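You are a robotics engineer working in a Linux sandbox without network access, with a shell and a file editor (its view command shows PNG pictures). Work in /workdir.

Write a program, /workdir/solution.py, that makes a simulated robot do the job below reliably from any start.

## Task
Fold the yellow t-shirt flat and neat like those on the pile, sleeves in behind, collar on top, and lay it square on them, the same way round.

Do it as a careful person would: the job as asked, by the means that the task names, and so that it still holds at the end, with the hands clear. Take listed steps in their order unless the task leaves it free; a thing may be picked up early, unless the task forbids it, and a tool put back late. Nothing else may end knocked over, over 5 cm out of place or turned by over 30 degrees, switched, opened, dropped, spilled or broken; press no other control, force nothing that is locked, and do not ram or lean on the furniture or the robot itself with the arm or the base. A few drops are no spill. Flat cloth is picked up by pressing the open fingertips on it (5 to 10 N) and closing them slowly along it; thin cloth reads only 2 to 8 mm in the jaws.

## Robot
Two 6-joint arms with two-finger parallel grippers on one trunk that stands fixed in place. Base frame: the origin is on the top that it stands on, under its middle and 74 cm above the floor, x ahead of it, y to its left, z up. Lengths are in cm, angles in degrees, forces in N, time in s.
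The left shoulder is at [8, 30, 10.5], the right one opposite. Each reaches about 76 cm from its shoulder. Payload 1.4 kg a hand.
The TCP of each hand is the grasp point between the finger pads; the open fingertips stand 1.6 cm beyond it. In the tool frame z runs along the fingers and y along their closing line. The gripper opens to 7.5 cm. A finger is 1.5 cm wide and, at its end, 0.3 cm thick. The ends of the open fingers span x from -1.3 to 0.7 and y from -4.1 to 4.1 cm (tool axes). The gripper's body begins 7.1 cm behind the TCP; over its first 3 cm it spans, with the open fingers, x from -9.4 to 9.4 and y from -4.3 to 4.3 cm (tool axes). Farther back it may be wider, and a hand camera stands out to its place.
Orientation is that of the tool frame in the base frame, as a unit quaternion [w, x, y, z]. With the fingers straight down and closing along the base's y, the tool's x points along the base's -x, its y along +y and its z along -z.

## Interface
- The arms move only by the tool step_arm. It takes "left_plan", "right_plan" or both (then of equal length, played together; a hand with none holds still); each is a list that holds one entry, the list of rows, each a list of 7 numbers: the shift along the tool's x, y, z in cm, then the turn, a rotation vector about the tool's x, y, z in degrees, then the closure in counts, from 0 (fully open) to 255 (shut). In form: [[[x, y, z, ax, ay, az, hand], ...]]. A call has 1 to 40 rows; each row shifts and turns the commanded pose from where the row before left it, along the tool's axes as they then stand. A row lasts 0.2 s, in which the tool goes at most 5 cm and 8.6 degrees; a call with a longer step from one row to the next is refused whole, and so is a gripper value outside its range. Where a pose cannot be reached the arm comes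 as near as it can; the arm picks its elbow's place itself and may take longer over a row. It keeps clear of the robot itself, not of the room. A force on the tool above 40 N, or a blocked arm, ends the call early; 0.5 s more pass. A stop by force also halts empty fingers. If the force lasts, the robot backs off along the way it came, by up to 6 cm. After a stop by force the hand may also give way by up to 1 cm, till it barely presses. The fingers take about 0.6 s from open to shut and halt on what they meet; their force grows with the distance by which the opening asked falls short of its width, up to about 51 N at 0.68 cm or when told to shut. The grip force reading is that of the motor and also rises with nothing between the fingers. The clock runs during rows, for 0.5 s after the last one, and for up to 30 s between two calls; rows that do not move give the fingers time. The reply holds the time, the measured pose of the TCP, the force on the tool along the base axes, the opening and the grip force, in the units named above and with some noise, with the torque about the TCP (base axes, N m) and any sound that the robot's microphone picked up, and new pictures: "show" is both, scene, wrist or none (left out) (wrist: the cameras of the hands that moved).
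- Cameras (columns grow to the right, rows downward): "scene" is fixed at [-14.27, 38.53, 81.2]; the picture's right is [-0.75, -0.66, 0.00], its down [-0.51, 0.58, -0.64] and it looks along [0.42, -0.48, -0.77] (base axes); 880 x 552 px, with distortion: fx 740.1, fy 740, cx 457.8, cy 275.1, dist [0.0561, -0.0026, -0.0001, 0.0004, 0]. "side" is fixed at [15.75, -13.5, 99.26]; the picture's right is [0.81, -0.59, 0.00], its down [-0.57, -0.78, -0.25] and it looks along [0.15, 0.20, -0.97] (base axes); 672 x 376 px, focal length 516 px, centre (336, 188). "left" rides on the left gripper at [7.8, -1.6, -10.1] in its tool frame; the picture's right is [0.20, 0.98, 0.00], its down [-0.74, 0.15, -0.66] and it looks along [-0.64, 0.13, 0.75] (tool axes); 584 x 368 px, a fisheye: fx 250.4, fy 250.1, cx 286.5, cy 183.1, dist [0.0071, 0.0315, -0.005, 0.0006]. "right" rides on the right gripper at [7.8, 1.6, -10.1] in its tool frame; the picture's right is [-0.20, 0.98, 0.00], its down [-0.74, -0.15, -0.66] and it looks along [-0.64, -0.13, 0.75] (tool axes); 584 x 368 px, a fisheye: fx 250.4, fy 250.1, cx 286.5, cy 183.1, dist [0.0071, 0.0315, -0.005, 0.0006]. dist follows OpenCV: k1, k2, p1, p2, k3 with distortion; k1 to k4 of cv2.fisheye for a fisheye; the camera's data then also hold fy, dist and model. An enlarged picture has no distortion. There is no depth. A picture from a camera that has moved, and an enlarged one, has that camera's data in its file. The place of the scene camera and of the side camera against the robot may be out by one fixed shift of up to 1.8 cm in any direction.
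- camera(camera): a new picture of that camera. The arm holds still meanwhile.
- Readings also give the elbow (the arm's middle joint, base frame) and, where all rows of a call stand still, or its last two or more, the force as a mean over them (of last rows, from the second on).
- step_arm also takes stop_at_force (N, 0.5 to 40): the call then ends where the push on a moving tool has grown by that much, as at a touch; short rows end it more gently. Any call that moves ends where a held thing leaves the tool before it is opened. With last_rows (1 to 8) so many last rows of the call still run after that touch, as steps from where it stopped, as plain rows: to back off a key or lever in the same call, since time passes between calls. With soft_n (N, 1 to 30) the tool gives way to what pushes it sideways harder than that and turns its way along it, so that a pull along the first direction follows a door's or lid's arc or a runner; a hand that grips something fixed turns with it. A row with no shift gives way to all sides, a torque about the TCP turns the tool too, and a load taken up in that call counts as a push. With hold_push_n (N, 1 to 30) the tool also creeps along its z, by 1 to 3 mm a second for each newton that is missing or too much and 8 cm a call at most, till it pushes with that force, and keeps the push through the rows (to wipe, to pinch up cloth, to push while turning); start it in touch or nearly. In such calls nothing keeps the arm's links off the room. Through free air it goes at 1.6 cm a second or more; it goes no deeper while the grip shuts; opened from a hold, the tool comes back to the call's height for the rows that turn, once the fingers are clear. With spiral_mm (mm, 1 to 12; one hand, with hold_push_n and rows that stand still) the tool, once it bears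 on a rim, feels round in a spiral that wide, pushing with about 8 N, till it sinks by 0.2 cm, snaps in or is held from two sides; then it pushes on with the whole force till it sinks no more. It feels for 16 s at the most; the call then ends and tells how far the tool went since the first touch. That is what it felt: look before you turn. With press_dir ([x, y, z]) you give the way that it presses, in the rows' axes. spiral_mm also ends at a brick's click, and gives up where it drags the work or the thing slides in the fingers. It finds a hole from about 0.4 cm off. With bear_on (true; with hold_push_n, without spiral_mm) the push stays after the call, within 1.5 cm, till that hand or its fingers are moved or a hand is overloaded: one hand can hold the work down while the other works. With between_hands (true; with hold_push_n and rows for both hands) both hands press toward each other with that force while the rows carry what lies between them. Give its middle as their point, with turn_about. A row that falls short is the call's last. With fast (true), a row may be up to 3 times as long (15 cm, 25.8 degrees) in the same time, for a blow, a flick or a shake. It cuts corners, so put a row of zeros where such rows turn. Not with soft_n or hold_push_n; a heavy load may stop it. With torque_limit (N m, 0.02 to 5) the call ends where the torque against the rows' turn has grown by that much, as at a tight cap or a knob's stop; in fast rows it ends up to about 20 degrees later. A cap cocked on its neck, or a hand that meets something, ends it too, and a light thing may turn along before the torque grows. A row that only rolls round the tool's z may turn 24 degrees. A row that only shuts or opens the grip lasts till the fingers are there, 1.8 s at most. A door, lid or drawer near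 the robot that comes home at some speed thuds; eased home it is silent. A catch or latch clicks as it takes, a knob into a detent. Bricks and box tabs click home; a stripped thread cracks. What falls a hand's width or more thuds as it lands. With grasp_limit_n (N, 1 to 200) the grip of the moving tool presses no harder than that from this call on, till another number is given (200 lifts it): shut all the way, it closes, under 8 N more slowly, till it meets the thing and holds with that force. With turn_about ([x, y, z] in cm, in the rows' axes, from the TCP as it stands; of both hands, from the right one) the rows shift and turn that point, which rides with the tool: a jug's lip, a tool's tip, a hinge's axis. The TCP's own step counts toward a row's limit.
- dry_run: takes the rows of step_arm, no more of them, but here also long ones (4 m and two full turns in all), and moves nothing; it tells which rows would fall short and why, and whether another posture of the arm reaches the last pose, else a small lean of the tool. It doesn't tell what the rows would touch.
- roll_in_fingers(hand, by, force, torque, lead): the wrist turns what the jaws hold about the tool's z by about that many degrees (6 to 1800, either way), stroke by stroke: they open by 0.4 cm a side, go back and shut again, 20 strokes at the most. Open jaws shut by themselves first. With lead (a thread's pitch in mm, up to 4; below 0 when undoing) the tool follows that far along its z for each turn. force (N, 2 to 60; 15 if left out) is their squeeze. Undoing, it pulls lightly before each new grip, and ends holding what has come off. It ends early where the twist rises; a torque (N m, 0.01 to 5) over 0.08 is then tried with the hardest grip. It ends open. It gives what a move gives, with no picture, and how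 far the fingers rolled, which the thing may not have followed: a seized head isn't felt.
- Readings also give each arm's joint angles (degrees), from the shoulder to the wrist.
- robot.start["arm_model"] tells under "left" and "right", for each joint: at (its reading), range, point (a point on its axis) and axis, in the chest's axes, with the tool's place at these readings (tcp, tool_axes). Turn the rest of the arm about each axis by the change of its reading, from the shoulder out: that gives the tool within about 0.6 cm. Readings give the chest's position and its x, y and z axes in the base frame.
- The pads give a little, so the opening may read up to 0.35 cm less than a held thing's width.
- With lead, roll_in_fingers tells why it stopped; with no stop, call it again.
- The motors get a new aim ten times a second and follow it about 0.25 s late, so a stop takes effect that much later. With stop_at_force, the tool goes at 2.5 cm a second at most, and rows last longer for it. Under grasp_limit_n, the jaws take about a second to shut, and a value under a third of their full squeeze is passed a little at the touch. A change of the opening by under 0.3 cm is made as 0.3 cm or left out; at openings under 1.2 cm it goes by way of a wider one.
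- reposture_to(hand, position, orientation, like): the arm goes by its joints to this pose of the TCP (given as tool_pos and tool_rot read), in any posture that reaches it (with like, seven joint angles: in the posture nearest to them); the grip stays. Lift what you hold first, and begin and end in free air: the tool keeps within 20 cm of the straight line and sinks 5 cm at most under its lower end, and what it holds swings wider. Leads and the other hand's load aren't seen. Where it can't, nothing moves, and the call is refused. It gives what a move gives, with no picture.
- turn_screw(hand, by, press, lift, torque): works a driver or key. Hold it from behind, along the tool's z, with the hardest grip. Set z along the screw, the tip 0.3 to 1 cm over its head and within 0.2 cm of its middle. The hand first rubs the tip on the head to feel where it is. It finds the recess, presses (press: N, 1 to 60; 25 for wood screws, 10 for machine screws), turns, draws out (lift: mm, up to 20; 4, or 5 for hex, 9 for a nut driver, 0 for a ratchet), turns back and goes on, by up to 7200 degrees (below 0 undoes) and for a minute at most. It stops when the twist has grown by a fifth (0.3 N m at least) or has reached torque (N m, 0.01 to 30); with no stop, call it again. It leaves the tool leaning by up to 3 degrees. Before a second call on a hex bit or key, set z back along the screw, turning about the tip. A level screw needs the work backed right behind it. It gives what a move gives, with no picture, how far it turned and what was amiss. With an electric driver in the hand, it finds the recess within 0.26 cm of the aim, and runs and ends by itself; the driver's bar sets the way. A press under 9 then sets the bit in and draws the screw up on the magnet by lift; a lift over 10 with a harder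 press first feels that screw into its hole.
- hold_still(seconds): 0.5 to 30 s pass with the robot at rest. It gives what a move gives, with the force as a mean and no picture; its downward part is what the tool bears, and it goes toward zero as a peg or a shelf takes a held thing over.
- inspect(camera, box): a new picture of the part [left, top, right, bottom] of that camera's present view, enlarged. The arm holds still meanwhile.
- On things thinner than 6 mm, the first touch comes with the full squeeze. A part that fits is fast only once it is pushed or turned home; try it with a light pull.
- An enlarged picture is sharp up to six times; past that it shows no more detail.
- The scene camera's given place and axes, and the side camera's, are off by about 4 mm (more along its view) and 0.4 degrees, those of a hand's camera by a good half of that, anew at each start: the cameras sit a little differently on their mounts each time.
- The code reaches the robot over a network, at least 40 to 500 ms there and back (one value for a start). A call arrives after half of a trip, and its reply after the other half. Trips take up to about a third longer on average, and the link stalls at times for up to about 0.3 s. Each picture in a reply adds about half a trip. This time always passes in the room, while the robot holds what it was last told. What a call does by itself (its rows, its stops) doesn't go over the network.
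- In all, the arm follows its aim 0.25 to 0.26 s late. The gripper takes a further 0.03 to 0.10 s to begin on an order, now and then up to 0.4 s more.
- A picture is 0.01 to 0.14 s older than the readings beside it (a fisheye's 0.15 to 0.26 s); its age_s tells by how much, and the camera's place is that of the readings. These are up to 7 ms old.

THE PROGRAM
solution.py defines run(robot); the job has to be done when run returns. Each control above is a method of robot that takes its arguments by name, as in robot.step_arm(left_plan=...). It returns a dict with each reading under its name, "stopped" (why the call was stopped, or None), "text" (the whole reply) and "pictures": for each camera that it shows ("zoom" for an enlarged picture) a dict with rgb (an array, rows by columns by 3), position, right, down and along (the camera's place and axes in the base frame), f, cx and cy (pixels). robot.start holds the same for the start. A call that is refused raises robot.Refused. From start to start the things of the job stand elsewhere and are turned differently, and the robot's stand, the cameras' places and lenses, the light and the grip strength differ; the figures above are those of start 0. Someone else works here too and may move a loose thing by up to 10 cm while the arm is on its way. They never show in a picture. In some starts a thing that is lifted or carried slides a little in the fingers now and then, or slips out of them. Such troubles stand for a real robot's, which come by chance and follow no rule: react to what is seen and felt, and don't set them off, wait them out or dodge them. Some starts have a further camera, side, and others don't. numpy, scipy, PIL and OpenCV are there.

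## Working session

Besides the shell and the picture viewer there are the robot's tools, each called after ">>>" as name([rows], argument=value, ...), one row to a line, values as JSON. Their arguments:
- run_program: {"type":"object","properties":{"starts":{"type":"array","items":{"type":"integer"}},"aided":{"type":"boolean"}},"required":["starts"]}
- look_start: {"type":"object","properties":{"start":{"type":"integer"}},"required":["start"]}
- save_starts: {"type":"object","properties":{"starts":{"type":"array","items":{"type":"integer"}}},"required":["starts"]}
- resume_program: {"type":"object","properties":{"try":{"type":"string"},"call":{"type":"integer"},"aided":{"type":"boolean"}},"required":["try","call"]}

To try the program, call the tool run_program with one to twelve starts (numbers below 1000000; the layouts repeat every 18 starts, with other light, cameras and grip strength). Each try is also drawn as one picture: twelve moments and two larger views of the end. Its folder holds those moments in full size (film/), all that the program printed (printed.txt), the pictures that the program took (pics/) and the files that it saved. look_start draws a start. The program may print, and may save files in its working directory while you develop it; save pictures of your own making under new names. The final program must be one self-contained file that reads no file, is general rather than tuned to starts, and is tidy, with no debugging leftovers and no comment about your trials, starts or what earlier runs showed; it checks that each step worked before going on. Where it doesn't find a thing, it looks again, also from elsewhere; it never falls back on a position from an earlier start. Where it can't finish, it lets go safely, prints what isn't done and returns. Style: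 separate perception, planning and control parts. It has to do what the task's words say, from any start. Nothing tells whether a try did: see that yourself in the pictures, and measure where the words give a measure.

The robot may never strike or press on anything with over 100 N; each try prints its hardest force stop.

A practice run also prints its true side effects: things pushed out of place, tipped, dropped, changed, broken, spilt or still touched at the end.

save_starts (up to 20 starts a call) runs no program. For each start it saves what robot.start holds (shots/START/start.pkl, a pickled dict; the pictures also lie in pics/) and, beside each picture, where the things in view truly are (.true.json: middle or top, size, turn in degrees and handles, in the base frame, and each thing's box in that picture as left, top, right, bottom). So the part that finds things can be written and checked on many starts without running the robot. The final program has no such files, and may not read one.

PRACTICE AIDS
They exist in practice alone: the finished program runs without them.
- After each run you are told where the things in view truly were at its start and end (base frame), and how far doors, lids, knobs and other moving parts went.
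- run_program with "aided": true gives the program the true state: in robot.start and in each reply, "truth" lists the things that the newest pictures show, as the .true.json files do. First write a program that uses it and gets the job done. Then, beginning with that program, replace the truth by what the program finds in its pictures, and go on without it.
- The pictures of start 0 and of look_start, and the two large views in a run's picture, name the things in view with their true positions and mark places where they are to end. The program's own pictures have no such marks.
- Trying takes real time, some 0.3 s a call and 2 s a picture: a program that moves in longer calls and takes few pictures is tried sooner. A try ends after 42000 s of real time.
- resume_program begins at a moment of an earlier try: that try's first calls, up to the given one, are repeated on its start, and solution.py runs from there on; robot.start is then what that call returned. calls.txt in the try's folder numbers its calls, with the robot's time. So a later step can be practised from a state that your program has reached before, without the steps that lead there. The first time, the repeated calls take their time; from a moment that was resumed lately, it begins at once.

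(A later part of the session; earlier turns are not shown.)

```bash
cd /workdir && cat src/a_model.py src/b_percept.py
```

```text
"""Spread out the yellow t-shirt, fold it like those on the pile and lay it on them.

Lengths are in cm and angles in degrees, in the robot's base frame. The file has four parts:
models (robot, cameras, shirt), perception, planning and control.
"""
import itertools
from copy import copy
from dataclasses import dataclass, replace
from functools import partial

import cv2
import numpy as np
from scipy import ndimage, optimize
from scipy.spatial import cKDTree
from scipy.spatial.transform import Rotation

# ======================================================================================
# Models
# ======================================================================================

HANDS = ("left", "right")
SIDE = {"left": 1, "right": -1}
UP = np.array([0.0, 0.0, 1.0])
FINGERS_DOWN = np.diag([-1.0, 1.0, -1.0])
TIP_IN_TOOL = np.array([-0.3, 0.0, 1.6])
FULL_GAP = 7.5
SHUT_FINGERS = np.array([[x, side * y, z] for side in (1, -1) for x, y, z in
                         ((1.0, 0.6, 1.9), (-1.6, 0.6, 1.9), (1.8, 3.3, -4.5), (-5.0, 3.3, -4.5), (-6.0, 4.8, -7.5), (2.0, 4.8, -10.5))])

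# Upright parts of the stand (x, y, height, radius), and the plates under the arms.
POSTS = np.array([[0, 0, 3, 5.8], [0, 0, 70, 2.5], [6, 30, 10, 6.0], [6, -30, 10, 6.0]])
POLE_LEAN = 0.16
PLATE_X, PLATE_Y = (2.4, 9.6), (20.0, 40.0)

# Balls (x, y, z, radius) that enclose the left hand's fingers, body and camera, in the tool frame.
FINGER_BALLS = 4
HAND_BALLS = np.array([[-0.3, 2.5, -0.5, 1.8], [-0.3, -2.5, -0.5, 1.8], [-2.5, 3, -5.2, 2.8], [-2.5, -3, -5.2, 2.8],
                       [-4.4, 2.8, -8.4, 3.6], [-4.4, -2.8, -8.4, 3.6], [-4.4, 0, -13, 3.4],
                       [2.5, -0.9, -11.6, 1.6], [8.8, -1.7, -11.4, 2.2]])


def length(v):
    return np.linalg.norm(v, axis=-1)


def unit(v):
    return np.asarray(v, float) / np.maximum(length(v), 1e-9)[..., None]


def angle_of(v):
    return np.degrees(np.arctan2(v[..., 1], v[..., 0]))


def heading(angle):
    return np.stack([np.cos(np.radians(angle)), np.sin(np.radians(angle))], -1)


def wrapped(angle, period=360.0):
    return (angle + period / 2) % period - period / 2


def turned(points, angle):
    """Plane points turned about the origin."""
    points = np.asarray(points, float)
    return points[..., :1] * heading(angle) + points[..., 1:2] * heading(angle + 90)


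def at_height(points, z):
    points = np.asarray(points, float)[..., :2]
    return np.concatenate([points, np.full_like(points[..., :1], z)], -1)


def grid_of(*axes):
    """All combinations of these values, one to a row."""
    return np.stack(np.meshgrid(*axes), -1).reshape(-1, len(axes))


def matrix_of(quaternion):
    return Rotation.from_quat(np.roll(quaternion, -1)).as_matrix()


def plate_gap(points):
    """How far points of the table plane lie from the plates under the arms; negative on them."""
    plate = np.array([PLATE_X, PLATE_Y])
    beyond = abs(np.stack([points[..., 0], abs(points[..., 1])], -1) - plate.mean(1)) - np.ptp(plate, axis=1) / 2
    return length(np.maximum(beyond, 0)) + np.minimum(beyond.max(-1), 0)


def resampled(line, step):
    """Points at even steps along a polyline."""
    line = np.asarray(line, float)
    run = np.r_[0, np.cumsum(length(np.diff(line, axis=0)))]
    count = max(int(round(run[-1] / step)), 2)
    stops = (np.arange(count) + 0.5) * run[-1] / count
    return np.stack([np.interp(stops, run, column) for column in line.T], -1)


class Chain:
    """Closed-form kinematics and rough shape of one arm. Poses are given at the fingertips."""

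    def __init__(self, hand, model, chest):
        live = [i for i, axis in enumerate(model["axis"]) if np.any(axis)]
        point, axis = np.array(model["point"])[live] + chest, unit(np.array(model["axis"])[live])
        tool = Rotation.from_matrix(np.array(model["tool_axes"]).T).as_matrix()
        tip = np.array(model["tcp"]) + chest + tool @ TIP_IN_TOOL
        wrist = point[5] + axis[5] * ((point[4] - point[5]) @ axis[5])
        self.range = np.array(model["range"])[live]
        self.foot = point[0, :2]
        self.shoulder = length((point[1] - point[0])[:2]), point[1, 2]
        self.links = length(np.diff([*point[1:4], wrist], axis=0))
        self.wrist_in_tool = tool.T @ (wrist - tip)
        self.hand_balls = HAND_BALLS[:, :3] * [1, SIDE[hand], 1] - TIP_IN_TOOL
        self.radii = np.r_[HAND_BALLS[:, 3], 3.8, 4.0, 4.4, 3.8, 3.8, 4.4, 5.5, 3.8, 3.8, 3.8, 4.2]
        self.sign = np.sign([axis[0, 2], 1, 1, 1, np.cross(axis[4], tool[:, 2]) @ axis[3], -axis[5] @ tool[:, 2]])
        self.zero = np.array(model["at"])[live] - self._solve(tip, tool)[0]

    def _solve(self, tip, rot):
        """Joint angles and the places of the joints from wrist to shoulder; NaN where out of reach."""
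        wrist = tip + rot @ self.wrist_in_tool
        flat = wrist[..., :2] - self.foot
        out = at_height(unit(flat), 0.0)
        along = rot[..., 2]
        pitch = np.arctan2((along * out).sum(-1), along[..., 2]) % (2 * np.pi)
        swing = np.arcsin(np.clip(along[..., 1] * out[..., 0] - along[..., 0] * out[..., 1], -1, 1))

        def ray(tilt):
            return out * np.sin(tilt)[..., None] + UP * np.cos(tilt)[..., None]

        hinge = ray(pitch + np.pi / 2)
        roll = np.arctan2((rot[..., 1] * hinge).sum(-1), (rot[..., 0] * hinge).sum(-1))
        a, b, c = self.links
        r = length(flat) - self.shoulder[0] - c * np.sin(pitch)
        z = wrist[..., 2] - self.shoulder[1] - c * np.cos(pitch)
        with np.errstate(invalid="ignore"):
            elbow = np.arccos((r * r + z * z - a * a - b * b) / (2 * a * b))
        upper = np.arctan2(r, z) - np.arctan2(b * np.sin(elbow), a + b * np.cos(elbow))
        angles = np.stack([np.arctan2(flat[..., 1], flat[..., 0]), upper, elbow, pitch - upper - elbow, swing, roll], -1)
        shoulder = at_height(self.foot, self.shoulder[1]) + self.shoulder[0] * out
        places = wrist, wrist - 5.5 * hinge, wrist - c * ray(pitch), shoulder + a * ray(upper), shoulder
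        return np.degrees(angles) * self.sign, places, ray(upper + elbow - np.pi / 2)

    def slack(self, tip, rot):
        """Degrees left to the nearest joint limit; negative where a pose is out of reach."""
        angles = self._solve(tip, rot)[0]
        room = np.minimum(angles + self.zero - self.range[:, 0], self.range[:, 1] - angles - self.zero).min(-1)
        return np.nan_to_num(np.minimum(room, (angles[..., 2] - 14) / 3), nan=-99.0)

    def balls(self, tip, rot, gap=FULL_GAP):
        """Centres of the balls that enclose hand and arm."""
        _, (wrist, motor, end, elbow, shoulder), crest = self._solve(tip, rot)
        links = (end, elbow + 5 * crest), (elbow, shoulder)
        arm = [wrist, motor] + [a + share * (b - a) for a, b in links for share in (0, 0.25, 0.5, 0.75)] + [shoulder]
        inward = np.sign(self.hand_balls) * [0, 1, 0] * (np.arange(len(HAND_BALLS)) < FINGER_BALLS)[:, None]
        closed = np.minimum((FULL_GAP - np.asarray(gap)) / 2, 2.3)[..., None, None]
        hand = tip[..., None, :] + (self.hand_balls - closed * inward) @ np.swapaxes(rot, -1, -2)
        return np.concatenate([hand, np.stack(arm, -2)], -2)

    def clearance(self, balls):
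        """Least gap of hand and forearm to the stand, and of the hand to its own upper arm."""
        hand, free = len(HAND_BALLS), len(self.radii) - 4
        offset = balls[..., :free, None, :] - POSTS[:, :3]
        offset[..., 2] = np.maximum(offset[..., 2], 0)
        stand = length(offset) - POSTS[:, 3] - self.radii[:free, None]
        own = length(balls[..., :hand, None, :] - balls[..., None, free:, :]) - self.radii[:hand, None] - self.radii[free:]
        return np.minimum(stand.min((-2, -1)), own.min((-2, -1)))

    def bearing(self, point):
        return angle_of(np.asarray(point, float)[..., :2] - self.foot)


class View:
    """One picture with its camera."""

    def __init__(self, picture, shift=0.0):
        self.rgb = picture["rgb"]
        self.pos = np.array(picture["position"], float) + shift
        self.axes = np.array([picture["right"], picture["down"], picture["along"]], float)
        self.focal = np.array([picture["f"], picture.get("fy", picture["f"])], float)
        self.centre = np.array([picture["cx"], picture["cy"]], float)
        self.dist = np.array(picture.get("dist", np.zeros(5)), float)
        self.fisheye = picture.get("model") == "fisheye"
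        self.clear = np.ones(self.rgb.shape[:2], np.float32)

    def block(self, corners):
        """Marks as hidden what lies behind the solid with these corners."""
        pixels = self.project(corners, np.pi / 2)
        cv2.fillConvexPoly(self.clear, cv2.convexHull(np.rint(pixels).astype(np.int32)), 0)

    def moved(self, pivot, rot, place):
        """The same picture, with its camera turned about a point and carried along with it to a new place."""
        view = copy(self)
        view.pos, view.axes = place + rot @ (self.pos - pivot), self.axes @ rot.T
        return view

    def corrected(self, change):
        """The same picture, with a rotation vector and a shift added to its camera's pose."""
        return self.moved(self.pos, Rotation.from_rotvec(change[:3], degrees=True).as_matrix(), self.pos + change[3:])

    def project(self, points, widest=1.0):
        """Pixels of points in space; far outside the picture for points out of view."""
        d = (np.asarray(points, float) - self.pos) @ self.axes.T
        k = self.dist
        if self.fisheye:
            r = np.maximum(length(d[..., :2]), 1e-9)
            a = np.arctan2(r, d[..., 2])
            a2 = a * a
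            xy = d[..., :2] * (a * (1 + a2 * (k[0] + a2 * (k[1] + a2 * (k[2] + a2 * k[3])))) / r)[..., None]
            ahead = a < widest
        else:
            x, y = np.moveaxis(d[..., :2] / np.maximum(d[..., 2:], 1), -1, 0)
            r2 = np.minimum(x * x + y * y, 4)
            s = 1 + r2 * (k[0] + r2 * (k[1] + r2 * k[4]))
            xy = np.stack([x * s + 2 * k[2] * x * y + k[3] * (r2 + 2 * x * x),
                           y * s + k[2] * (r2 + 2 * y * y) + 2 * k[3] * x * y], -1)
            ahead = d[..., 2] > 1
        return np.where(ahead[..., None], xy * self.focal + self.centre, -1e4)

    def on_plane(self, pixels, z):
        """Where the rays through these pixels meet the level plane at height z."""
        pixels = np.asarray(pixels, float)
        camera = np.array([[self.focal[0], 0, self.centre[0]], [0, self.focal[1], self.centre[1]], [0, 0, 1]])
        undistort = cv2.fisheye.undistortPoints if self.fisheye else cv2.undistortPoints
        rays = at_height(undistort(pixels.reshape(-1, 1, 2), camera, self.dist).reshape(pixels.shape), 1.0) @ self.axes
        return (self.pos + rays * (z - self.pos[2]) / np.minimum(rays[..., 2:], -1e-3))[..., :2]


class Pattern:
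    """The rim of a shirt: x runs from the collar down its length, y across from the middle."""

    def __init__(self, half, dip):
        """Takes the edges of one half, from the lower end up to the neck, and the depth of the neckline."""
        mirrored = [np.array(edge[::-1]) * [1, -1] for edge in half[::-1]]
        end = [mirrored[-1][-1], half[0][0]]
        neck = [NECK, (0.8 * dip, 2.8), (dip, 0.0), (0.8 * dip, -2.8), mirrored[0][0]]
        edges = [resampled(edge, 1.0) for edge in [end, *half, neck, *mirrored]]
        self.middle = np.array([half[0][0][0] / 2, 0.0])
        self.points = np.concatenate(edges)
        self.normals = np.concatenate([turned(unit(np.gradient(edge, axis=0)), -90) for edge in edges])
        self.edge = np.concatenate([np.full(len(edge), i) for i, edge in enumerate(edges)])
        self.corners = np.flatnonzero(self.edge != np.roll(self.edge, 1))
        self.tree = cKDTree(self.points)

    def outside(self, points):
        """How far points lie outside the rim; negative inside it."""
        nearest = self.tree.query(points)[1]
        return ((points - self.points[nearest]) * self.normals[nearest]).sum(-1)


SHIRT_LENGTH, FOLDED_LENGTH, FOLDED_WIDTH = 43.2, 22.9, 18.9
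PILE_HEIGHT, PILE_RIM_HEIGHT, PACKET_RIM_HEIGHT = 4.2, 2.8, 1.6
NECK, SLEEVE_TIP, CUFF_END, ARMPIT, HEM = (0.0, 5.1), (11.0, 25.1), (19.1, 19.7), (17.6, 16.2), (SHIRT_LENGTH, 16.2)
PRINT = np.array([17.0, 0.0])
OPEN = Pattern([[HEM, ARMPIT], [ARMPIT, CUFF_END], [CUFF_END, SLEEVE_TIP], [SLEEVE_TIP, (4.4, 13.5), (1.7, 6.9), NECK]], 1.2)
FOLDED = Pattern([[(FOLDED_LENGTH, FOLDED_WIDTH / 2), (1.8, FOLDED_WIDTH / 2)], [(1.8, FOLDED_WIDTH / 2), NECK]], 0.0)

# ======================================================================================
# Perception
# ======================================================================================

CELL = 0.25
GRID_ORIGIN = np.array([-20.0, -85.0])
GRID = GRID_ORIGIN + CELL * np.moveaxis(np.indices((340, 680)), 0, -1)
TABLE_TINT = 0.78, 1.21


def sampled(image, pixels):
    pixels = np.asarray(pixels, np.float32)
    rows = pixels.reshape(-1, pixels.shape[-2], 2)
    return cv2.remap(image, rows[..., 0], rows[..., 1], cv2.INTER_LINEAR).reshape(pixels.shape[:-1] + image.shape[2:])


def on_grid(layer, points):
    """Values of a plan-view layer at points of the table plane."""
    cells = np.clip(np.rint((np.asarray(points)[..., :2] - GRID_ORIGIN) / CELL).astype(int), 0, np.array(layer.shape[:2]) - 1)
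    return layer[cells[..., 0], cells[..., 1]]


def grown(mask, by):
    """The mask widened by so many cm, or narrowed if that is negative."""
    disc = cv2.getStructuringElement(cv2.MORPH_ELLIPSE, (2 * int(round(abs(by) / CELL)) + 1,) * 2)
    return (cv2.dilate if by > 0 else cv2.erode)(mask.astype(np.uint8), disc) > 0


def largest_patch(mask):
    labels, count = ndimage.label(mask)
    return labels == 1 + np.argmax(np.bincount(labels.ravel())[1:]) if count else mask


def hull_of(mask):
    corners = cv2.convexHull(cv2.findNonZero(mask.astype(np.uint8)))
    return cv2.fillConvexPoly(np.zeros(mask.shape, np.uint8), corners, 1) > 0


def depth_of(mask):
    """For each cell, how far it lies inside the mask."""
    return CELL * cv2.distanceTransform(mask.astype(np.uint8), cv2.DIST_L2, 5)


def area_of(mask):
    return np.count_nonzero(mask) * CELL ** 2


def balanced(rgb):
    """The picture without its colour cast, judged by the blue table."""
    r, g, b = (rgb[::4, ::4].reshape(-1, 3).astype(np.float32) + 4).T
    table = (r > 0.64 * g) & (r < 0.95 * g) & (b > g) & (b < 1.5 * g) & (b > 1.2 * r) & (g > 45) & (b < 250)
    if table.sum() < 200:
        return rgb
    gain = [TABLE_TINT[0] / np.median(r[table] / g[table]), 1, TABLE_TINT[1] / np.median(b[table] / g[table])]
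    return np.clip(rgb * np.float32(gain / np.max(gain)), 0, 255).astype(np.uint8)


class Colours:
    """Colour classes of a picture, from ratios that do not depend on its brightness."""

    def __init__(self, rgb):
        r, g, b = np.moveaxis(cv2.GaussianBlur(rgb.astype(np.float32), (0, 0), 0.7) + 4, -1, 0)
        self.value = np.maximum(np.maximum(r, g), b)
        self.yellow = (b < 0.58 * g) & (g > 0.62 * r) & (g < 1.06 * r) & (r > 35)
< truncated lines 320-403 >
..."""
        count = int(reach / RIM_STEP)
        back, ahead = np.roll(self.rim, count, 0) - self.rim, np.roll(self.rim, -count, 0) - self.rim
        angle = (angle_of(back) - angle_of(ahead)) % 360
        sharpest = angle == ndimage.minimum_filter1d(angle, 2 * count - 1, mode="wrap")
        return np.flatnonzero(sharpest & (angle < 155) & self.sure), angle, heading(angle_of(ahead) + angle / 2)


RIM_STEP = 0.5


def outline_of(mask, seen, ink, z):
    contour = max(cv2.findContours(mask.astype(np.uint8), cv2.RETR_EXTERNAL, cv2.CHAIN_APPROX_NONE)[0], key=len)
    rim = ndimage.gaussian_filter1d(GRID_ORIGIN + CELL * contour[:, 0, ::-1], 1.2, axis=0, mode="wrap")
    rim = resampled(np.r_[rim, rim[:1]], RIM_STEP)
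    normals = turned(unit(np.roll(rim, -2, 0) - np.roll(rim, 2, 0)), -90)
    return Outline(mask, rim, normals, on_grid(grown(seen, -0.75), rim), ink & grown(mask, -1.0), z)


def find_shirt(plan, table, folded=False):
    """The outline of the yellow shirt on the table (a mask), or None. A folded one runs straight where hidden or printed."""
    colours = Colours(plan.rgb)
    core = grown(grown(colours.yellow & plan.seen & table, -0.25), 0.25)
    core &= largest_patch(grown(core, 1.5))
    if area_of(core) < 60:
        return None
    core = ndimage.binary_propagation(core, mask=colours.yellow & plan.seen & grown(table, 4))
    filled = ndimage.binary_fill_holes(core | (grown(core, 0.25) & colours.warm & table))
    bright = colours.value > 0.75 * np.median(colours.value[core])
    ink = (colours.pale & bright | colours.orange) & plan.seen & (hull_of(filled) if folded else grown(grown(filled, 4), -4))
    ink = grown(grown(ink, -0.25), 0.25) & grown(table, -0.5)
    mask = largest_patch(ndimage.binary_fill_holes(grown(grown(filled | ink, 0.25), -0.25)))
    if folded:
        mask = ndimage.binary_fill_holes(mask | hull_of(mask) & (~plan.seen | grown(ink & colours.pale, 5)))
    return outline_of(mask, plan.seen, ink | colours.blue, plan.z)


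@dataclass
class Frame:
    """A shirt's own axes on the table: from the middle of its collar end, x runs down its length."""
    origin: np.ndarray
    angle: float

    def place(self, points):
        return self.origin + turned(points, self.angle)

    def local(self, points):
        return turned(np.asarray(points)[..., :2] - self.origin, -self.angle)


@dataclass
class Match(Frame):
    """A placing of the flat pattern on an outline; fit tells for each pattern point how well it lies on the rim."""
    fit: np.ndarray
    score: float


def likely_placings(pattern, rim, normals, count=70):
    """Origins and angles of the pattern that many pairs of like-turned rim and pattern points vote for."""
    turn = angle_of(normals)[:, None] - angle_of(pattern.normals)
    corner = rim.min(0) - 35
    size = (rim.max(0) + 36 - corner).astype(int)
    found = []
    for angle in range(0, 360, 4):
        i, j = np.nonzero(np.abs(wrapped(turn - angle)) < 12)
        cells = np.rint(rim[i] - turned(pattern.points[j] - pattern.middle, angle) - corner).astype(int)
        weight = 1 / np.sqrt(np.bincount(pattern.edge))[pattern.edge[j]]
        votes = np.bincount(cells[:, 0] * size[1] + cells[:, 1], weight, size.prod()).reshape(size)
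        votes = cv2.GaussianBlur(votes.astype(np.float32), (0, 0), 0.8)
        peaks = np.argwhere((votes == cv2.dilate(votes, np.ones((5, 5)))) & (votes > 0.75 * votes.max()))
        found += [(votes[tuple(p)], *(corner + p - turned(pattern.middle, angle)), angle) for p in peaks]
    found = np.array(sorted(found, reverse=True)[:count])
    return found[:, 1:3], found[:, 3]


def settle(points, normals, outline, origins, angles, tolerance=0.7):
    """Shifts and turns each placing of a shape till it lies best on the rim. Returns origins, angles and the fit of each point."""
    rim = outline.rim[outline.sure]
    tree = cKDTree(np.c_[rim, 3 * outline.normals[outline.sure]])
    for slack in np.maximum([1.5, 1.2, 0.9, 0, 0, 0], tolerance):
        arms, facing = turned(points, angles[:, None]), turned(normals, angles[:, None])
        gap, nearest = tree.query(np.concatenate([origins[:, None] + arms, 3 * facing], -1), distance_upper_bound=3)
        fit = np.exp(-0.5 * (gap / slack) ** 2)
        miss = ((rim[nearest % len(rim)] - origins[:, None] - arms) * facing).sum(-1)
        slope = np.concatenate([facing, (turned(arms, 90) * facing).sum(-1, keepdims=True)], -1)
        step = np.linalg.solve(np.einsum("kn,kni,knj->kij", fit, slope, slope) + np.diag([1, 1, 100]),
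                               np.einsum("kn,kni->ki", fit * miss, slope)[..., None])[..., 0]
        origins, angles = origins + step[:, :2], angles + np.degrees(step[:, 2])
    return origins, angles, np.minimum(1.25 * fit, 1)


def match_pattern(pattern, outline, print_bonus=3.0):
    """The distinct ways in which part of the pattern fits the outline, best first."""
    placings = likely_placings(pattern, outline.rim[outline.sure], outline.normals[outline.sure])
    cloth, ink = GRID[::6, ::6][outline.mask[::6, ::6]], GRID[outline.printed]
    matches = []
    for origin, angle, row in zip(*settle(pattern.points, pattern.normals, outline, *placings)):
        match = Match(origin, angle, row, 0.0)
        edges = (np.sqrt(np.bincount(pattern.edge, row) + 1) - 1).sum()
        corners = (row[pattern.corners - 2] * row[pattern.corners + 1]).sum()
        match.score = 2 * edges + 2 * corners + 8 * (pattern.outside(match.local(cloth)) < 0.5).mean()
        if len(ink) > 50 and length(match.local(ink.mean(0)) - PRINT) < 5:
            match.score += print_bonus
        matches.append(match)
    distinct = []
    for match in sorted(matches, key=lambda m: -m.score):
        if all(abs(wrapped(match.angle - m.angle)) > 15 or length(match.origin - m.origin) > 6 for m in distinct):
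            distinct.append(match)
    return distinct


def recognise(outline):
    """The match of the open pattern, if one is clearly the best; else None."""
    best, *others = match_pattern(OPEN, outline)
    return best if best.score > max([25.5] + [match.score for match in others]) + 2.5 else None


def follow(frame, before, part, after, shift):
    """The frame of a part of the rim (a mask of its points) that should have moved by about this shift; None if it lies elsewhere."""
    origins, angles, fit = settle(frame.local(before.rim[part]), turned(before.normals[part], -frame.angle), after,
                                  frame.origin + np.outer([1.0, 0.5, 0.0], shift), np.full(3, frame.angle))
    best = np.argmax(fit.sum(1) - np.arange(3))
    return Frame(origins[best], angles[best]) if fit[best].sum() * RIM_STEP > 10 else None


def print_area(outline, frame):
    """How much of the print shows, where it belongs."""
    return area_of(outline.printed & (length(frame.local(GRID) - PRINT) < 9))


def local_shift(outline, frame, part, reach):
    """How far a part of the pattern (a mask of its points) has to be shifted, in the frame's axes, to lie on the rim."""
    axis = np.arange(-reach, reach + 0.01, 0.2)
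    shifts = grid_of(axis, axis)
    tree = cKDTree(np.c_[frame.local(outline.rim), turned(outline.normals, -frame.angle)])
    gaps = tree.query(np.c_[OPEN.points, OPEN.normals][part] + np.c_[shifts, 0 * shifts][:, None])[0]
    return shifts[np.argmin(np.minimum(gaps, 1.2).mean(1) + 0.01 * length(shifts))]


@dataclass
class Slab(Frame):
    """A folded shirt as a rectangle, with what spoils that shape."""
    length: float = FOLDED_LENGTH
    width: float = FOLDED_WIDTH
    taper: float = 0.0
    skew: float = 0.0
    overhang: float = 0.0
    fill: float = 1.0
    collar: float = 0.0

    def middle(self):
        return self.place([self.length / 2, 0])

    def moved(self, middle, angle):
        return replace(self, origin=middle - self.length / 2 * heading(angle), angle=angle)

    def rim(self):
        """The points of the folded pattern, scaled to its size."""
        return FOLDED.points * [self.length / FOLDED_LENGTH, self.width / FOLDED_WIDTH]

    def distance(self, other):
        """About how far the corners of another slab lie from where they would if it lay square on this one."""
        return length(other.middle() - self.middle()) + 0.2 * abs(wrapped(other.angle - self.angle))

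    def edge_errors(self, rim):
        """How far a rim's least and greatest x and y, in this slab's frame, lie from its own edges."""
        local = self.local(rim)
        return np.r_[local.min(0), local.max(0)] - [0, -self.width / 2, self.length, self.width / 2]

    def flaw(self, wanted_length, wanted_width, fold_shift):
        """Its worst fault, as a multiple of what is allowed."""
        faults = [self.length - wanted_length, self.width - wanted_width, self.taper, self.skew, self.overhang, 1 - self.fill,
                  self.collar + fold_shift]
        return (np.abs(faults) / [1.8, 2.0, 2.8, 2.8, 1.5, 0.11, 2.2]).max()

    def outside(self, points):
        """How far points lie outside the rectangle; negative inside it."""
        size = np.array([self.length, self.width])
        return (abs(self.local(points) - [self.length / 2, 0]) - size / 2).max(-1)


def median_line(x, y):
    """Slope and offset of a line through points, unmoved by a few strays."""
    i, j = np.nonzero(x[:, None] - x > 3)
    slope = np.median((y[i] - y[j]) / (x[i] - x[j])) if len(i) else 0.0
    return slope, np.median(y - slope * x)


def folded_edge(outline, frame, side):
    """How far a shirt's folded side lies from its middle line at the collar and at the hem, and by how much it bulges."""
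    (x, y), facing = (frame.local(outline.rim) * [1, side]).T, side * turned(outline.normals, -frame.angle)[:, 1]
    slope, offset = median_line(x[facing > 0.8], y[facing > 0.8])
    return offset + slope * np.array([0, SHIRT_LENGTH]), (y - slope * x - offset).max()


def fit_slab(outline, angle):
    """The rectangle of a folded shirt whose length runs from the collar roughly in this direction."""
    frame = Frame(GRID[outline.mask].mean(0), angle)
    for _ in range(3):
        (x, y), facing = frame.local(outline.rim).T, turned(outline.normals, -frame.angle)
        sides = [(side * facing[:, 1] > 0.8) & (side * y > 0) for side in (1, -1)]
        (left_slope, left), (right_slope, right) = (median_line(x[side], y[side]) for side in sides)
        frame = Frame(frame.place([0, (left + right) / 2]), frame.angle + np.degrees((left_slope + right_slope) / 2))
    end = (facing[:, 0] > 0.8) & (x > 0)
    skew, far = median_line(y[end], x[end])
    near = np.sort(x)[2]
    slab = Slab(frame.place([near, 0]), frame.angle, far - near, left - right)
    slab.taper, slab.skew = (left_slope - right_slope) * slab.length, skew * slab.width
    slab.overhang = slab.outside(outline.rim).max()
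    slab.fill = outline.mask[slab.outside(GRID) < 0].mean()
    slab.collar = local_shift(outline, slab, length(OPEN.points) < 7.5, 4.6)[1]
    return slab


def find_creases(plan, outline, slab):
    """Mask of the narrow shadows that ridges cast on the plain cloth of a folded shirt, away from its collar and its edges."""
    colours = Colours(plan.rgb)
    plain = grown(outline.mask & colours.yellow & plan.seen, -0.75) & (length((slab.local(GRID) - [0.5, slab.collar]) * [1, 1.1]) > 8.0)

    def brightness(reach):
        total, weight = (cv2.GaussianBlur(np.float32(layer), (0, 0), reach / CELL) for layer in (plain * np.log(colours.value), plain))
        return total / (weight + 1e-6)

    return plain & (slab.outside(GRID) < -2.25) & (brightness(1.5) - brightness(0.45) > 0.06)


def uncovered(plan, outline):
    """How far the top of the pile shows beyond the shirt that lies on it."""
    beyond = depth_of(~outline.mask)
    return beyond[grown(Colours(plan.rgb).teal & plan.seen & (beyond < 6), -0.5)].max(initial=0.0)


def relocate(slab, outline):
    """The slab, moved onto an outline that shows part of it; None if there is no such outline near it."""
    if outline is None or outline.sure.sum() < 20:
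        return None
    tries = grid_of(*2 * [np.arange(-6, 7, 3)], np.arange(-20, 21, 10))
    middles, angles, fit = settle(slab.rim() - [slab.length / 2, 0], FOLDED.normals, outline,
                                  slab.middle() + tries[:, :2], slab.angle + tries[:, 2], 1.5)
    best = np.argmax(fit.sum(1))
    log("NOTE relocate", fit[best].mean().round(2), (fit[best].sum() / outline.sure.sum() / RIM_STEP).round(2))  # dev
    return slab.moved(middles[best], angles[best]) if fit[best].sum() > max(22, 0.55 * outline.sure.sum() * RIM_STEP) else None


def pile_outline(plan):
    """The outline of the teal shirt on top of the pile, or None."""
    colours = Colours(plan.rgb)
    teal = grown(grown(colours.teal & plan.seen, -0.25), 0.25)
    teal &= largest_patch(grown(grown(teal, -0.5), 3))
    if area_of(teal) < 40:
        return None
    ink = colours.pale & (colours.value > 1.1 * np.median(colours.value[teal])) | colours.orange
    outline = outline_of(hull_of(teal), plan.seen & ~colours.yellow & grown(teal, 3), ink, plan.z)
    return outline if outline.sure.sum() > 20 else None


def find_pile(plan, angle=None):
    """The match of the folded pattern that agrees best with the pile's rim and print, and roughly with this angle; or None."""
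    outline = pile_outline(plan)
    matches = match_pattern(FOLDED, outline, 12.0) if outline else []
    return next((match for match in matches if angle is None or abs(wrapped(match.angle - angle)) < 40), None)


def camera_error(view, pile):
    """The correction of a hand camera's pose with which the pile appears in its true shape and at its known place."""
    outline = pile_outline(PlanView([view], [], PILE_RIM_HEIGHT))
    pixels = view.project(at_height(outline.rim[outline.sure], outline.z))

    def misfit(change):
        return np.r_[FOLDED.outside(pile.local(view.corrected(change).on_plane(pixels, outline.z))), 0.08 * change]

    def slopes(change):
        return np.array([misfit(change + step) - misfit(change - step) for step in np.eye(6) / 4]).T * 2

    return optimize.least_squares(misfit, np.zeros(6), slopes, loss="soft_l1", f_scale=0.5, max_nfev=20).x


def pile_slide(plan, pile, side):
    """How far the top of the pile has slid toward this side, judged by as much of that edge as shows."""
    x, y = np.moveaxis(pile.local(GRID) * [1, side] - [pile.length / 2, pile.width / 2], -1, 0)
    teal = grown(grown(Colours(plan.rgb).teal & plan.seen, -0.25), 0.25) & (abs(x) < 7.5) & (abs(y) < 5)
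    return np.clip(np.sort(y[teal])[-20] + 0.9, 0, 3) if area_of(teal) > 4 else 0.0


def moved_pile(plan, pile):
    """Where the pile now stands if it shows well outside its known place; else None."""
    beside = pile.outside(GRID)
    stray = grown(Colours(plan.rgb).teal & plan.seen & (beside > 1.5) & (beside < 14), -0.5)
    return find_pile(plan, pile.angle) if area_of(stray) > 12 else None
```

```bash
cd /workdir && sed -n 1,400p src/c_plan.py
```

```text
# ======================================================================================
# Planning
# ======================================================================================

REAR_LIMIT = -19.0
PACKET_LENGTH, PACKET_WIDTH = 22.0, 18.4  # The shirt is folded to this size; it grows a little as it is turned over.
SCOOP_DEPTH = 5.6
MOST_TURN = 90.0
MOST_CREASES = 7.0

# Stops of a hand that takes the packet between the pile and the arm's foot: how far past its last place, how far across from the
# pile's middle, its height, and the fingers' slant and tilt. Collar first into a tight gap, the packet has to lean on the pile.
UPRIGHT_PASSAGE = [(-np.inf, -14.5, 10.7, 0, 0), (-15, -13.5, 11.7, 0, 10), (-6, -13.3, 11.7, 0, 10), (3, -13.3, 11.7, 0, 10),
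                   (1, -12.5, 11.7, 0, 0), (1, -8.5, 11.6, -20, 0), (0, -3.5, 10.4, -35, 0)]
LEANING_PASSAGE = [(-np.inf, -17.0, 9.2, 10, 0), (-8.5, -15.0, 9.6, 5, 8), (-6, -12.0, 11.0, -5, 10), (-4, -8.5, 12.3, -20, 10),
                   (-2, -4.5, 12.7, -30, 10), (3, -4.5, 12.7, -30, 15), (2, -2.5, 10.0, -35, 15), (1, 1.0, 8.0, -50, 15)]


@dataclass(frozen=True)
class Aim:
    """A hand's goal: fingertip place, turn about the vertical, lean of the fingers toward x and y, and opening."""
    pos: np.ndarray
    yaw: float = 0.0
    lean: tuple = (0.0, 0.0)
    gap: float = 0.0

    @staticmethod
    def of(vector):
        return Aim(vector[:3], vector[3], tuple(vector[4:6]), vector[6])

    def vector(self):
        return np.r_[self.pos, self.yaw, self.lean, self.gap]

    def to(self, pos=None, **changes):
        return replace(self, pos=np.array(self.pos if pos is None else pos, float), **changes)

    def raised(self, by, **changes):
        return self.to(self.pos + by * UP, **changes)

    def carried(self, pivot, place, turn):
        """The shut hand, moved along with a point of the table plane to a new place and turned about it."""
        return Aim(place + at_height(turned(self.pos[:2] - pivot, turn), 0.0), self.yaw + turn, tuple(turned(self.lean, turn)))


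@dataclass(frozen=True)
class Leg:
    """A stretch of motion to these aims; with swing it goes round the arms' feet instead of straight."""
    aims: dict
    speed: float = 45.0
    seconds: float = 0.2
    swing: bool = False


@dataclass(frozen=True)
class Grasp:
    """A pinch on the cloth: its middle, the direction of the closing line, and the opening to begin with."""
    point: np.ndarray
    closing: float
    gap: float


def leaning(lean):
    lean = np.radians(lean)
    axis = np.stack([lean[..., 1], -lean[..., 0], 0 * lean[..., 0]], -1)
    return Rotation.from_rotvec(axis.reshape(-1, 3)).as_matrix().reshape(axis.shape + (3,))


def orientation(yaws, leans):
    return leaning(leans) @ Rotation.from_rotvec(yaws[:, None] * UP, degrees=True).as_matrix() @ FINGERS_DOWN


def orient(chain, aims, tilts=np.arange(0.0, 150.0, 1.5)):
    """Tool orientations for aim vectors, tilted outward as far as the arm's reach demands; the tilt is inf if none will do."""
    rots = leaning(unit(aims[:, :2] - chain.foot)[:, None] * tilts[:, None]) @ orientation(aims[:, 3], aims[:, 4:6])[:, None]
    slack = chain.slack(aims[:, None, :3], rots)
    best, rows = np.argmax(np.minimum(slack, 4.0) - 0.06 * tilts, axis=1), np.arange(len(aims))
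    return rots[rows, best], np.where(slack[rows, best] > 1, tilts[best], np.inf)


def aim_at(chain, pos, rot, gap):
    """The aim with this fingertip place and tool orientation."""
    lean = unit(rot[:2, 2]) * np.degrees(np.arccos(np.clip(-rot[2, 2], -1, 1)))
    yaw = angle_of((leaning(lean).T @ rot @ FINGERS_DOWN)[:2, 0])
    return Aim(pos, chain.bearing(pos) + wrapped(yaw - chain.bearing(pos)), tuple(lean), gap)


def between(chain, start, end, shares, swing):
    """Aim vectors at these shares of the way, which runs straight or, with swing, round the arm's foot."""
    aims = start + shares[:, None] * (end - start)
    if swing:
        ends = np.array([start[:2], end[:2]])
        radius = np.interp(shares, (0, 1), length(ends - chain.foot))
        aims[:, :2] = chain.foot + radius[:, None] * heading(np.interp(shares, (0, 1), chain.bearing(ends)))
    return aims


def nearer_hand(place):
    return "left" if place[1] > 0 else "right"


def off_the_foot(chain, place, radius):
    """The place, moved forward if need be to lie this far from the arm's foot."""
    least = chain.foot[0] + np.sqrt(max(radius ** 2 - (place[1] - chain.foot[1]) ** 2, 0))
    return np.array([least, *place[1:]]) if length(place[:2] - chain.foot) < radius else place


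class Site:
    """The table top, the part of it where the fingers can work, and the lane between its side edge and the pile.

    reach is how far ahead the arms may go: out over the front edge, unless the top is so deep that it may end at a wall.
    flanks is how far they may go sideways: the one that works on the pile keeps over the top, where there is surely no wall."""

    def __init__(self, edges, pile=None):
        self.pile, (self.front, right, left), self.flanks = pile, edges, dict.fromkeys(HANDS, np.inf)
        if pile:
            hand, across = nearer_hand(pile.middle()), pile.place(pile.rim())[:, 1]
            right, left = min(right, across.min() - 8), max(left, across.max() + 8)  # The pile hides what lies just behind it.
            self.flanks[hand] = max(SIDE[hand] * right, SIDE[hand] * left) + 0.8
        x, y = GRID[..., 0], GRID[..., 1]
        self.table = (x < self.front) & (y > right) & (y < left)
        self.taken = pile.outside(GRID) < 3.0 if pile else np.zeros_like(self.table)
        stand = (length(GRID[..., None, :] - POSTS[:, :2]) < POSTS[:, 3] + 6.5).any(-1)
        self.free = grown(self.table & ~stand & ~self.taken, -0.75)
        others = y[self.taken & (x > PLATE_X[1])]
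        self.lane = np.max(np.r_[others[others < 0] + 3, right, -32]), np.min(np.r_[others[others > 0] - 3, left, 32])
        self.reach = self.front + 12 if self.front < 52.4 else self.front - 3
        self.centre = np.array([min(self.front, 48.0) - 16, self.middle(46)])

    def middle(self, span):
        """The y nearest to straight ahead at which something this wide fits into the lane."""
        low, high = self.lane[0] + span / 2, self.lane[1] - span / 2
        return np.clip(0, low, high) if low < high else (low + high) / 2

    def open_side(self):
        """The sign of y, in the pile's frame, on its side toward the middle of the table."""
        return 1 if self.pile.local(self.centre)[1] > 0 else -1

    def fold_shift(self):
        """The y, in a face-down shirt's frame, midway between its side folds. It allows for the collar's sag as the shirt is turned over."""
        return -0.6 * self.open_side()

    def has_room(self, packet):
        """Whether a packet can lie so, clear of pile and stand and with at most its corners beyond the table's edge."""
        rim = packet.place(packet.rim())
        return (self.pile.outside(rim).min() > 0.5 and rim[:, 0].max() < self.front + 4.5 and plate_gap(rim).min() > -0.8
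                and (length(rim[:, None] - POSTS[:, :2]) > POSTS[:, 3] - 1.8).all() and packet.outside(POSTS).min() > 0)


class Postures:
    """Picks turns and leans of the hands that the arms can take without meeting the stand or each other."""

    def __init__(self, chains, site):
        self.chains, self.site = chains, site
        self.ease = dict.fromkeys(HANDS, 0.0)

    def _judge(self, hand, aims, tilts, tight=False):
        """The cost of each aim vector (inf where it cannot be taken) and the arm's balls there; tight spares no room to the robot."""
        chain = self.chains[hand]
        rots, tilt = orient(chain, aims, tilts)
        balls = chain.balls(aims[:, :3], rots, aims[:, 6] if tight else FULL_GAP)
        inside = (balls[..., 0] - chain.radii > REAR_LIMIT) & (balls[..., 0] + chain.radii < self.site.reach)
        ground = 0.5 + (PILE_HEIGHT + 0.5) * on_grid(self.site.taken, np.nan_to_num(balls))
        inside[:, FINGER_BALLS:] &= (balls[..., 2] - chain.radii > ground)[:, FINGER_BALLS:]
        room, roll = chain.clearance(balls), abs(aims[:, 3] - chain.bearing(aims))
        overreach = (SIDE[hand] * balls[..., 1] + chain.radii - self.site.flanks[hand]).max(-1, initial=0.0)
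        cost = 0.3 * tilt + 6 * np.maximum(4 - room, 0) + 0.5 * np.maximum(roll - 95, 0) + 12 * overreach
        return np.where((room > (0.0 if tight else 1.5)) & (roll < 150) & inside.all(-1), cost, np.inf), balls

    def _gap(self, left, right):
        radii = self.chains["left"].radii
        return (length(left[..., :, None, :] - right[..., None, :, :]) - radii - radii[:, None]).min((-2, -1))

    def strains(self, hand, aims, exact=False, tight=False):
        """The cost of each of these aims; with exact, no tilt for the sake of reach is allowed."""
        return self._judge(hand, np.array([aim.vector() for aim in aims]), np.arange(0.0, 1 if exact else 61, 3), tight)[0]

    def strain(self, hand, aims, exact=False):
        return self.strains(hand, aims, exact).max()

    def facing(self, hand, place, yaw):
        """This yaw, give or take full turns, as the wrist takes it at that place."""
        bearing = self.chains[hand].bearing(place)
        return bearing + wrapped(yaw - bearing)

    def pressing(self, hand, aim):
        """The aim, so far under the surface that the soft arm presses on it with a few newtons."""
        return aim.raised(self.ease[hand] - min(0.35 + (length(aim.pos[:2] - self.chains[hand].foot) / 35) ** 2, 2.0))

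    def splayed(self, aims, twists=(0,)):
        """The cost and the aims of two hands, leant toward each other and twisted just so far that their bodies keep clear."""
        line, options = unit(aims["left"].pos - aims["right"].pos)[:2], {}
        lean, twist = grid_of(np.arange(-12, 43, 3), twists).T
        for hand, aim in aims.items():
            rows = np.tile(aim.vector(), (len(lean), 1))
            rows[:, 3:6] += np.c_[twist, -SIDE[hand] * lean[:, None] * line]
            options[hand] = self._shortlist(hand, rows, 0.15 * abs(lean) + 0.003 * lean ** 2 + 0.5 * abs(twist), np.arange(0.0, 50, 3))
        cost, best = self._cheapest(options, 2.5)
        return cost, best or aims

    def _ways(self, hand, start, end):
        """The best few ways by one stop between two aim vectors: their costs, stops, and the arm's balls along them."""
        chain, shares, stops, detours = self.chains[hand], np.arange(1, 7) / 6, [], []
        for travelled, rolled, wider in itertools.product((0.5, 0.15, 0.85), (0.5, 0.0, 1.0), (0, 5, -5, 10, -10)):
            stop = between(chain, start, end, np.array([travelled]), True)[0]
            stop[:2] += wider * unit(stop[:2] - chain.foot)
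            stop[2] = max(stop[2], min(max(start[2], end[2]), 13.0))
            stop[3:6] = start[3:6] + rolled * (end - start)[3:6]
            stops.append(stop)
            detours.append(abs(wider) + 10 * abs(travelled - 0.5) + 10 * abs(rolled - 0.5))
        aims = np.array([[between(chain, start, stop, shares, True), between(chain, stop, end, shares, True)] for stop in stops])
        strain, balls = self._judge(hand, aims.reshape(-1, len(start)), np.arange(0.0, 120, 6))
        cost = np.minimum(strain, 150).reshape(len(stops), -1).sum(1) / 3 + detours
        order = np.argsort(cost)[:14]
        return cost[order], np.array(stops)[order], balls.reshape(len(stops), -1, *balls.shape[1:])[order]

    def route(self, starts, ends):
        """Two legs through free air from the aims of both hands to the new aims of one or both."""
        costs, stops, balls = zip(*(self._ways(hand, starts[hand].vector(), ends.get(hand, starts[hand]).vector()) for hand in HANDS))
        crowding = np.nan_to_num(np.maximum(2.5 - self._gap(balls[0][:, None], balls[1]), 0)).sum(-1)
        picks = np.unravel_index(np.argmin(costs[0][:, None] + costs[1] + 20 * crowding), crowding.shape)
        middle = {hand: Aim.of(rows[i]) for hand, rows, i in zip(HANDS, stops, picks) if hand in ends}
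        return [Leg(middle, 60, swing=True), Leg(ends, 60, swing=True)]

    def _shortlist(self, hand, aims, cost, tilts):
        strain, balls = self._judge(hand, aims, tilts)
        cost = cost + strain
        order = np.argsort(cost)[:min(150, np.isfinite(cost).sum())]
        return aims[order], cost[order], balls[order]

    def _cheapest(self, options, room=2.2):
        """The total cost and the aims of the best options that keep clear of each other; (inf, None) if there are none."""
        if any(len(cost) == 0 for _, cost, _ in options.values()):
            return np.inf, None
        picks = dict.fromkeys(options, 0)
        if len(options) == 2:
            (_, left_cost, left), (_, right_cost, right) = (options[hand] for hand in HANDS)
            best = np.inf
            for i in range(len(left)):
                if left_cost[i] + right_cost[0] >= best:
                    break
                clear = np.flatnonzero(self._gap(left[i], right) > room)
                if len(clear) and left_cost[i] + right_cost[clear[0]] < best:
                    best, picks = left_cost[i] + right_cost[clear[0]], {"left": i, "right": clear[0]}
            if best == np.inf:
                return np.inf, None
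        return (sum(options[hand][1][i] for hand, i in picks.items()),
                {hand: Aim.of(options[hand][0][i]) for hand, i in picks.items()})

    def for_pinch(self, grasps, turn=0.0, twist_cost=1.0):
        """Aims with both fingertips level on the table, leaving the wrists room to turn the cloth afterwards."""
        options = {}
        for hand, grasp in grasps.items():
            twist, lean = grid_of(np.arange(-180, 180, 10), np.arange(-45, 61, 7.5)).T
            yaw = self.facing(hand, grasp.point, grasp.closing - 90 + twist)
            aims = np.tile(Aim(at_height(grasp.point, 0.0), gap=grasp.gap).vector(), (len(yaw), 1))
            aims[:, 3], aims[:, 4:6] = yaw, heading(yaw) * lean[:, None]
            tips = np.array([grasp.point + side * (grasp.gap / 2 + 0.3) * heading(yaw + 90) for side in (1, -1)])
            cost = twist_cost * abs(wrapped(twist, 180)) + 0.3 * abs(lean) + 0.015 * lean ** 2 + sum(60 * ~on_grid(self.site.table, tip) for tip in tips)
            cost = np.where((on_grid(self.site.taken, tips) | (plate_gap(tips) < 2.0)).any(0), np.inf, cost)
            cost = cost + 0.1 * abs(yaw + turn + 20 * SIDE[hand])
            options[hand] = self._shortlist(hand, aims, cost, np.zeros(1))
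        return self._cheapest(options, 5.0)

    def share(self, grasps):
        """Gives one or two grasps to the hands that take them best. Returns their aims, or None."""
        results = []
        for hands in (HANDS, HANDS[::-1]):
            given = dict(zip(hands, grasps))
            turn = wrapped(90 - angle_of(given["left"].point - given["right"].point)) if len(given) == 2 else 0.0
            cost, aims = self.for_pinch(given, turn) if abs(turn) < 115 else (np.inf, None)
            results.append((cost + 0.5 * abs(turn) - 0.3 * sum(SIDE[h] * g.point[1] for h, g in given.items()), aims))
        return min(results, key=lambda result: result[0])[1]

    def near(self, wishes):
        """The free aims nearest to these; a place too near the stand is moved forward."""
        for forward in range(0, 12, 2):
            options = {}
            for hand, wish in wishes.items():
                change = grid_of(np.arange(-135, 136, 15), *2 * [np.arange(-30, 31, 15)])
                aims = np.tile(wish.vector(), (len(change), 1))
                aims[:, :3] = off_the_foot(self.chains[hand], wish.pos, 11.0 if wish.pos[2] < 5 else 14.0) + [forward, 0, 0]
                aims[:, 3:6] += change
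                cost = abs(change[:, 0]) + 1.2 * length(change[:, 1:])
                options[hand] = self._shortlist(hand, aims, cost, np.arange(0.0, 150.0, 6.0))
            aims = self._cheapest(options)[1]
            if aims:
                return aims
        return wishes

    def abreast(self, span, spare, yaws, x, z):
        """Both hands at this x and z, so far apart across the table, and with so much to spare in the lane."""
        middle = self.site.middle(span + spare)
        return self.near({hand: Aim(np.array([x, middle + SIDE[hand] * span / 2, z]), yaws[hand]) for hand in HANDS})

    def resting(self, views):
        """Aims beside the work at which the arms hide little of it from the fixed cameras.

        There may be a wall beside the table, so a hand swings out beyond it only as far as one of them stands."""
        work = at_height(self.site.centre + grid_of(np.arange(-16, 17, 2), np.arange(-26, 27, 2)), 0.0)
        radius, bearing = grid_of((28, 18, 35), (26, 45, 60, 75, 90)).T
        choices, shown, costs = [], [], []
        for hand, chain in self.chains.items():
            side = SIDE[hand]
            places = at_height(chain.foot + radius[:, None] * heading(side * bearing), 14.0)
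            roomy = on_grid(self.site.table, places + [0, side * 10, 0]) | (side * places[:, 1] < max(side * view.pos[1] for view in views) - 6)
            choices.append([Aim(place, yaw, gap=4.5) for place, yaw in zip(places, side * (bearing - 36.0))])
            strain, balls = self._judge(hand, np.array([aim.vector() for aim in choices[-1]]), np.arange(0.0, 61, 3))
            shown.append(np.array([[sampled(unblocked(view, np.c_[arm, chain.radii]), view.project(work)) > 0.99 for view in views] for arm in balls]))
            costs.append(length(places - places[0]) * np.where(roomy & (strain < np.inf), 0.0015, 1.0))
        merit = (shown[0][:, None] & shown[1]).any(2).mean(-1) - costs[0][:, None] - costs[1]
        return {hand: aims[i] for hand, aims, i in zip(HANDS, choices, np.unravel_index(np.argmax(merit), merit.shape))}

    def lookout(self, cameras, slab):
        """The aim from which the nearer hand's camera (a view in the tool's frame) best shows this slab from above."""
        hand = nearer_hand(slab.middle())
        camera = cameras[hand]
        poses = grid_of(self.chains[hand].bearing(slab.middle()) + np.arange(-105, 106, 15), *2 * [np.arange(-45, 46, 15)])
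        rots = orientation(poses[:, 0], poses[:, 1:])
        offsets = grid_of(*2 * [np.arange(-12, 13, 4)])
        tips = at_height(slab.middle() + offsets[:, None], 45.0) - rots @ camera.pos
        rim = at_height(slab.place(FOLDED.middle + 1.4 * (FOLDED.points[::4] - FOLDED.middle)), PILE_HEIGHT + 1)
        shown = sampled(camera.clear, camera.project((rim - tips[..., None, :]) @ rots).reshape(len(offsets), -1, 2))
        cost = 150 * (1 - shown.reshape(tips.shape[:2] + (-1,)).mean(-1)) + length(offsets)[:, None]
        offset, pose = np.unravel_index(np.argsort(cost, axis=None)[:8000], cost.shape)
        aims = np.c_[tips[offset, pose], poses[pose], np.zeros(len(pose))]
        return self._cheapest({hand: self._shortlist(hand, aims, cost[offset, pose], np.zeros(1))})[1] or self.near({hand: Aim.of(aims[0])})

    def close_look(self, slab, rim_height):
        """An aim low over a folded shirt, where errors of the arm's readings shift its camera and its fingertips alike."""
        hand, side = nearer_hand(self.site.pile.middle()), self.site.open_side()
        place = slab.middle() + 4.0 * heading(self.site.pile.angle + 90 * side)
        yaw = self.facing(hand, place, self.site.pile.angle - 90 * side)
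        return self.near({hand: Aim(at_height(place, rim_height + 6.4), yaw, tuple(-10 * heading(yaw)))})


def edge_grasp(point, inward, depth):
    """A pinch across the rim, with the inner finger this far on the cloth."""
    gap = min(depth + 2.0, FULL_GAP)
    return Grasp(point + (depth - gap / 2) * inward, angle_of(inward), gap)


def usable_corners(outline, site):
    index, angle, inward = outline.corners()
    index = index[on_grid(site.free, outline.rim[index] + 1.5 * inward[index])]
    return outline.rim[index], inward[index], angle[index]


def corner_grasps(outline, site, released, depth, chance):
    """Choices of one or two pinches on an unrecognised shirt, best first, given where the hands last let go of it.

    What hung lowest lies farthest from there, and is mostly a true corner of the shirt. chance gives numbers that vary the choice."""
    points, inward, angle = usable_corners(outline, site)
    merit = chance(len(points)) - 0.04 * angle
    picks = []
    if len(points) and len(released) == 2:
        height = abs((points - released[0]) @ turned(unit(released[0] - released[1]), 90))
        apex = np.argmax(height + merit)
        ends = [np.argmax(merit - length(points - place)) for place in released]
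        ends.sort(key=lambda i: 4 * chance() - length(points[i] - points[apex]))
        picks = [[apex, end] for end in ends if height[apex] > 9 and length(points[apex] - points[end]) > 22]
        merit += height
    elif len(points) and len(released) == 1:
        far = np.argmax(length(points - released[0]) + merit)
        near = np.argmax(length(points - points[far]) + merit)
        picks = [[far, near]] if length(points[far] - points[near]) > 38 else []
        merit += length(points - released[0])
    else:
        merit += 0.3 * np.minimum(points[:, 0], 24)
        depth += 1.0
    choices = [[edge_grasp(points[i], inward[i], depth) for i in pick] for pick in picks + list(np.argsort(-merit)[:, None])]
    cells = GRID[grown(outline.mask, -1.5) & site.free]
    if len(cells):
        choices.append([Grasp(cells[np.argmin(length(cells - site.centre))], 90.0, FULL_GAP)])
    return choices


def fold_line(side):
    """The shoulder end and the hem end of a side fold, in the pattern."""
    return np.array([[2.8, side * 9.5], [SHIRT_LENGTH, side * 10.6]])


def open_fold_line(outline, match, site, trims):
    """Both ends of a side fold's line on the table, moved outward by that side's trims, if the shirt lies open around them; else None."""
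    best, line = 0.0, None
    for side in (1, -1):
        landmarks = np.array([NECK, HEM]) * [1, side]
        shifts = [local_shift(outline, match, length(OPEN.points - mark) < 8, 1.6) for mark in landmarks]
        ends = match.place(fold_line(side) + shifts + np.outer(side * trims[side] - site.fold_shift(), [0, 1]))
        gaps, nearest = cKDTree(outline.rim).query(ends)
        ends = outline.rim[nearest]
        fits = [match.fit[length(OPEN.points - mark) < 8].mean() for mark in landmarks]
        merit = min(fits) + match.fit[side * OPEN.points[:, 1] > FOLDED_WIDTH / 2].mean()
        if min(fits) > 0.45 and gaps.max() < 1.0 and merit > 1.2 and ends[:, 0].mean() > best and on_grid(site.free, ends).all():
            best, line = ends[:, 0].mean(), ends
    return line


def line_grasps(ends, hem_inset):
    """Pinches that gather the cloth into a ridge along the line from a point of the shoulder to one of the hem."""
```

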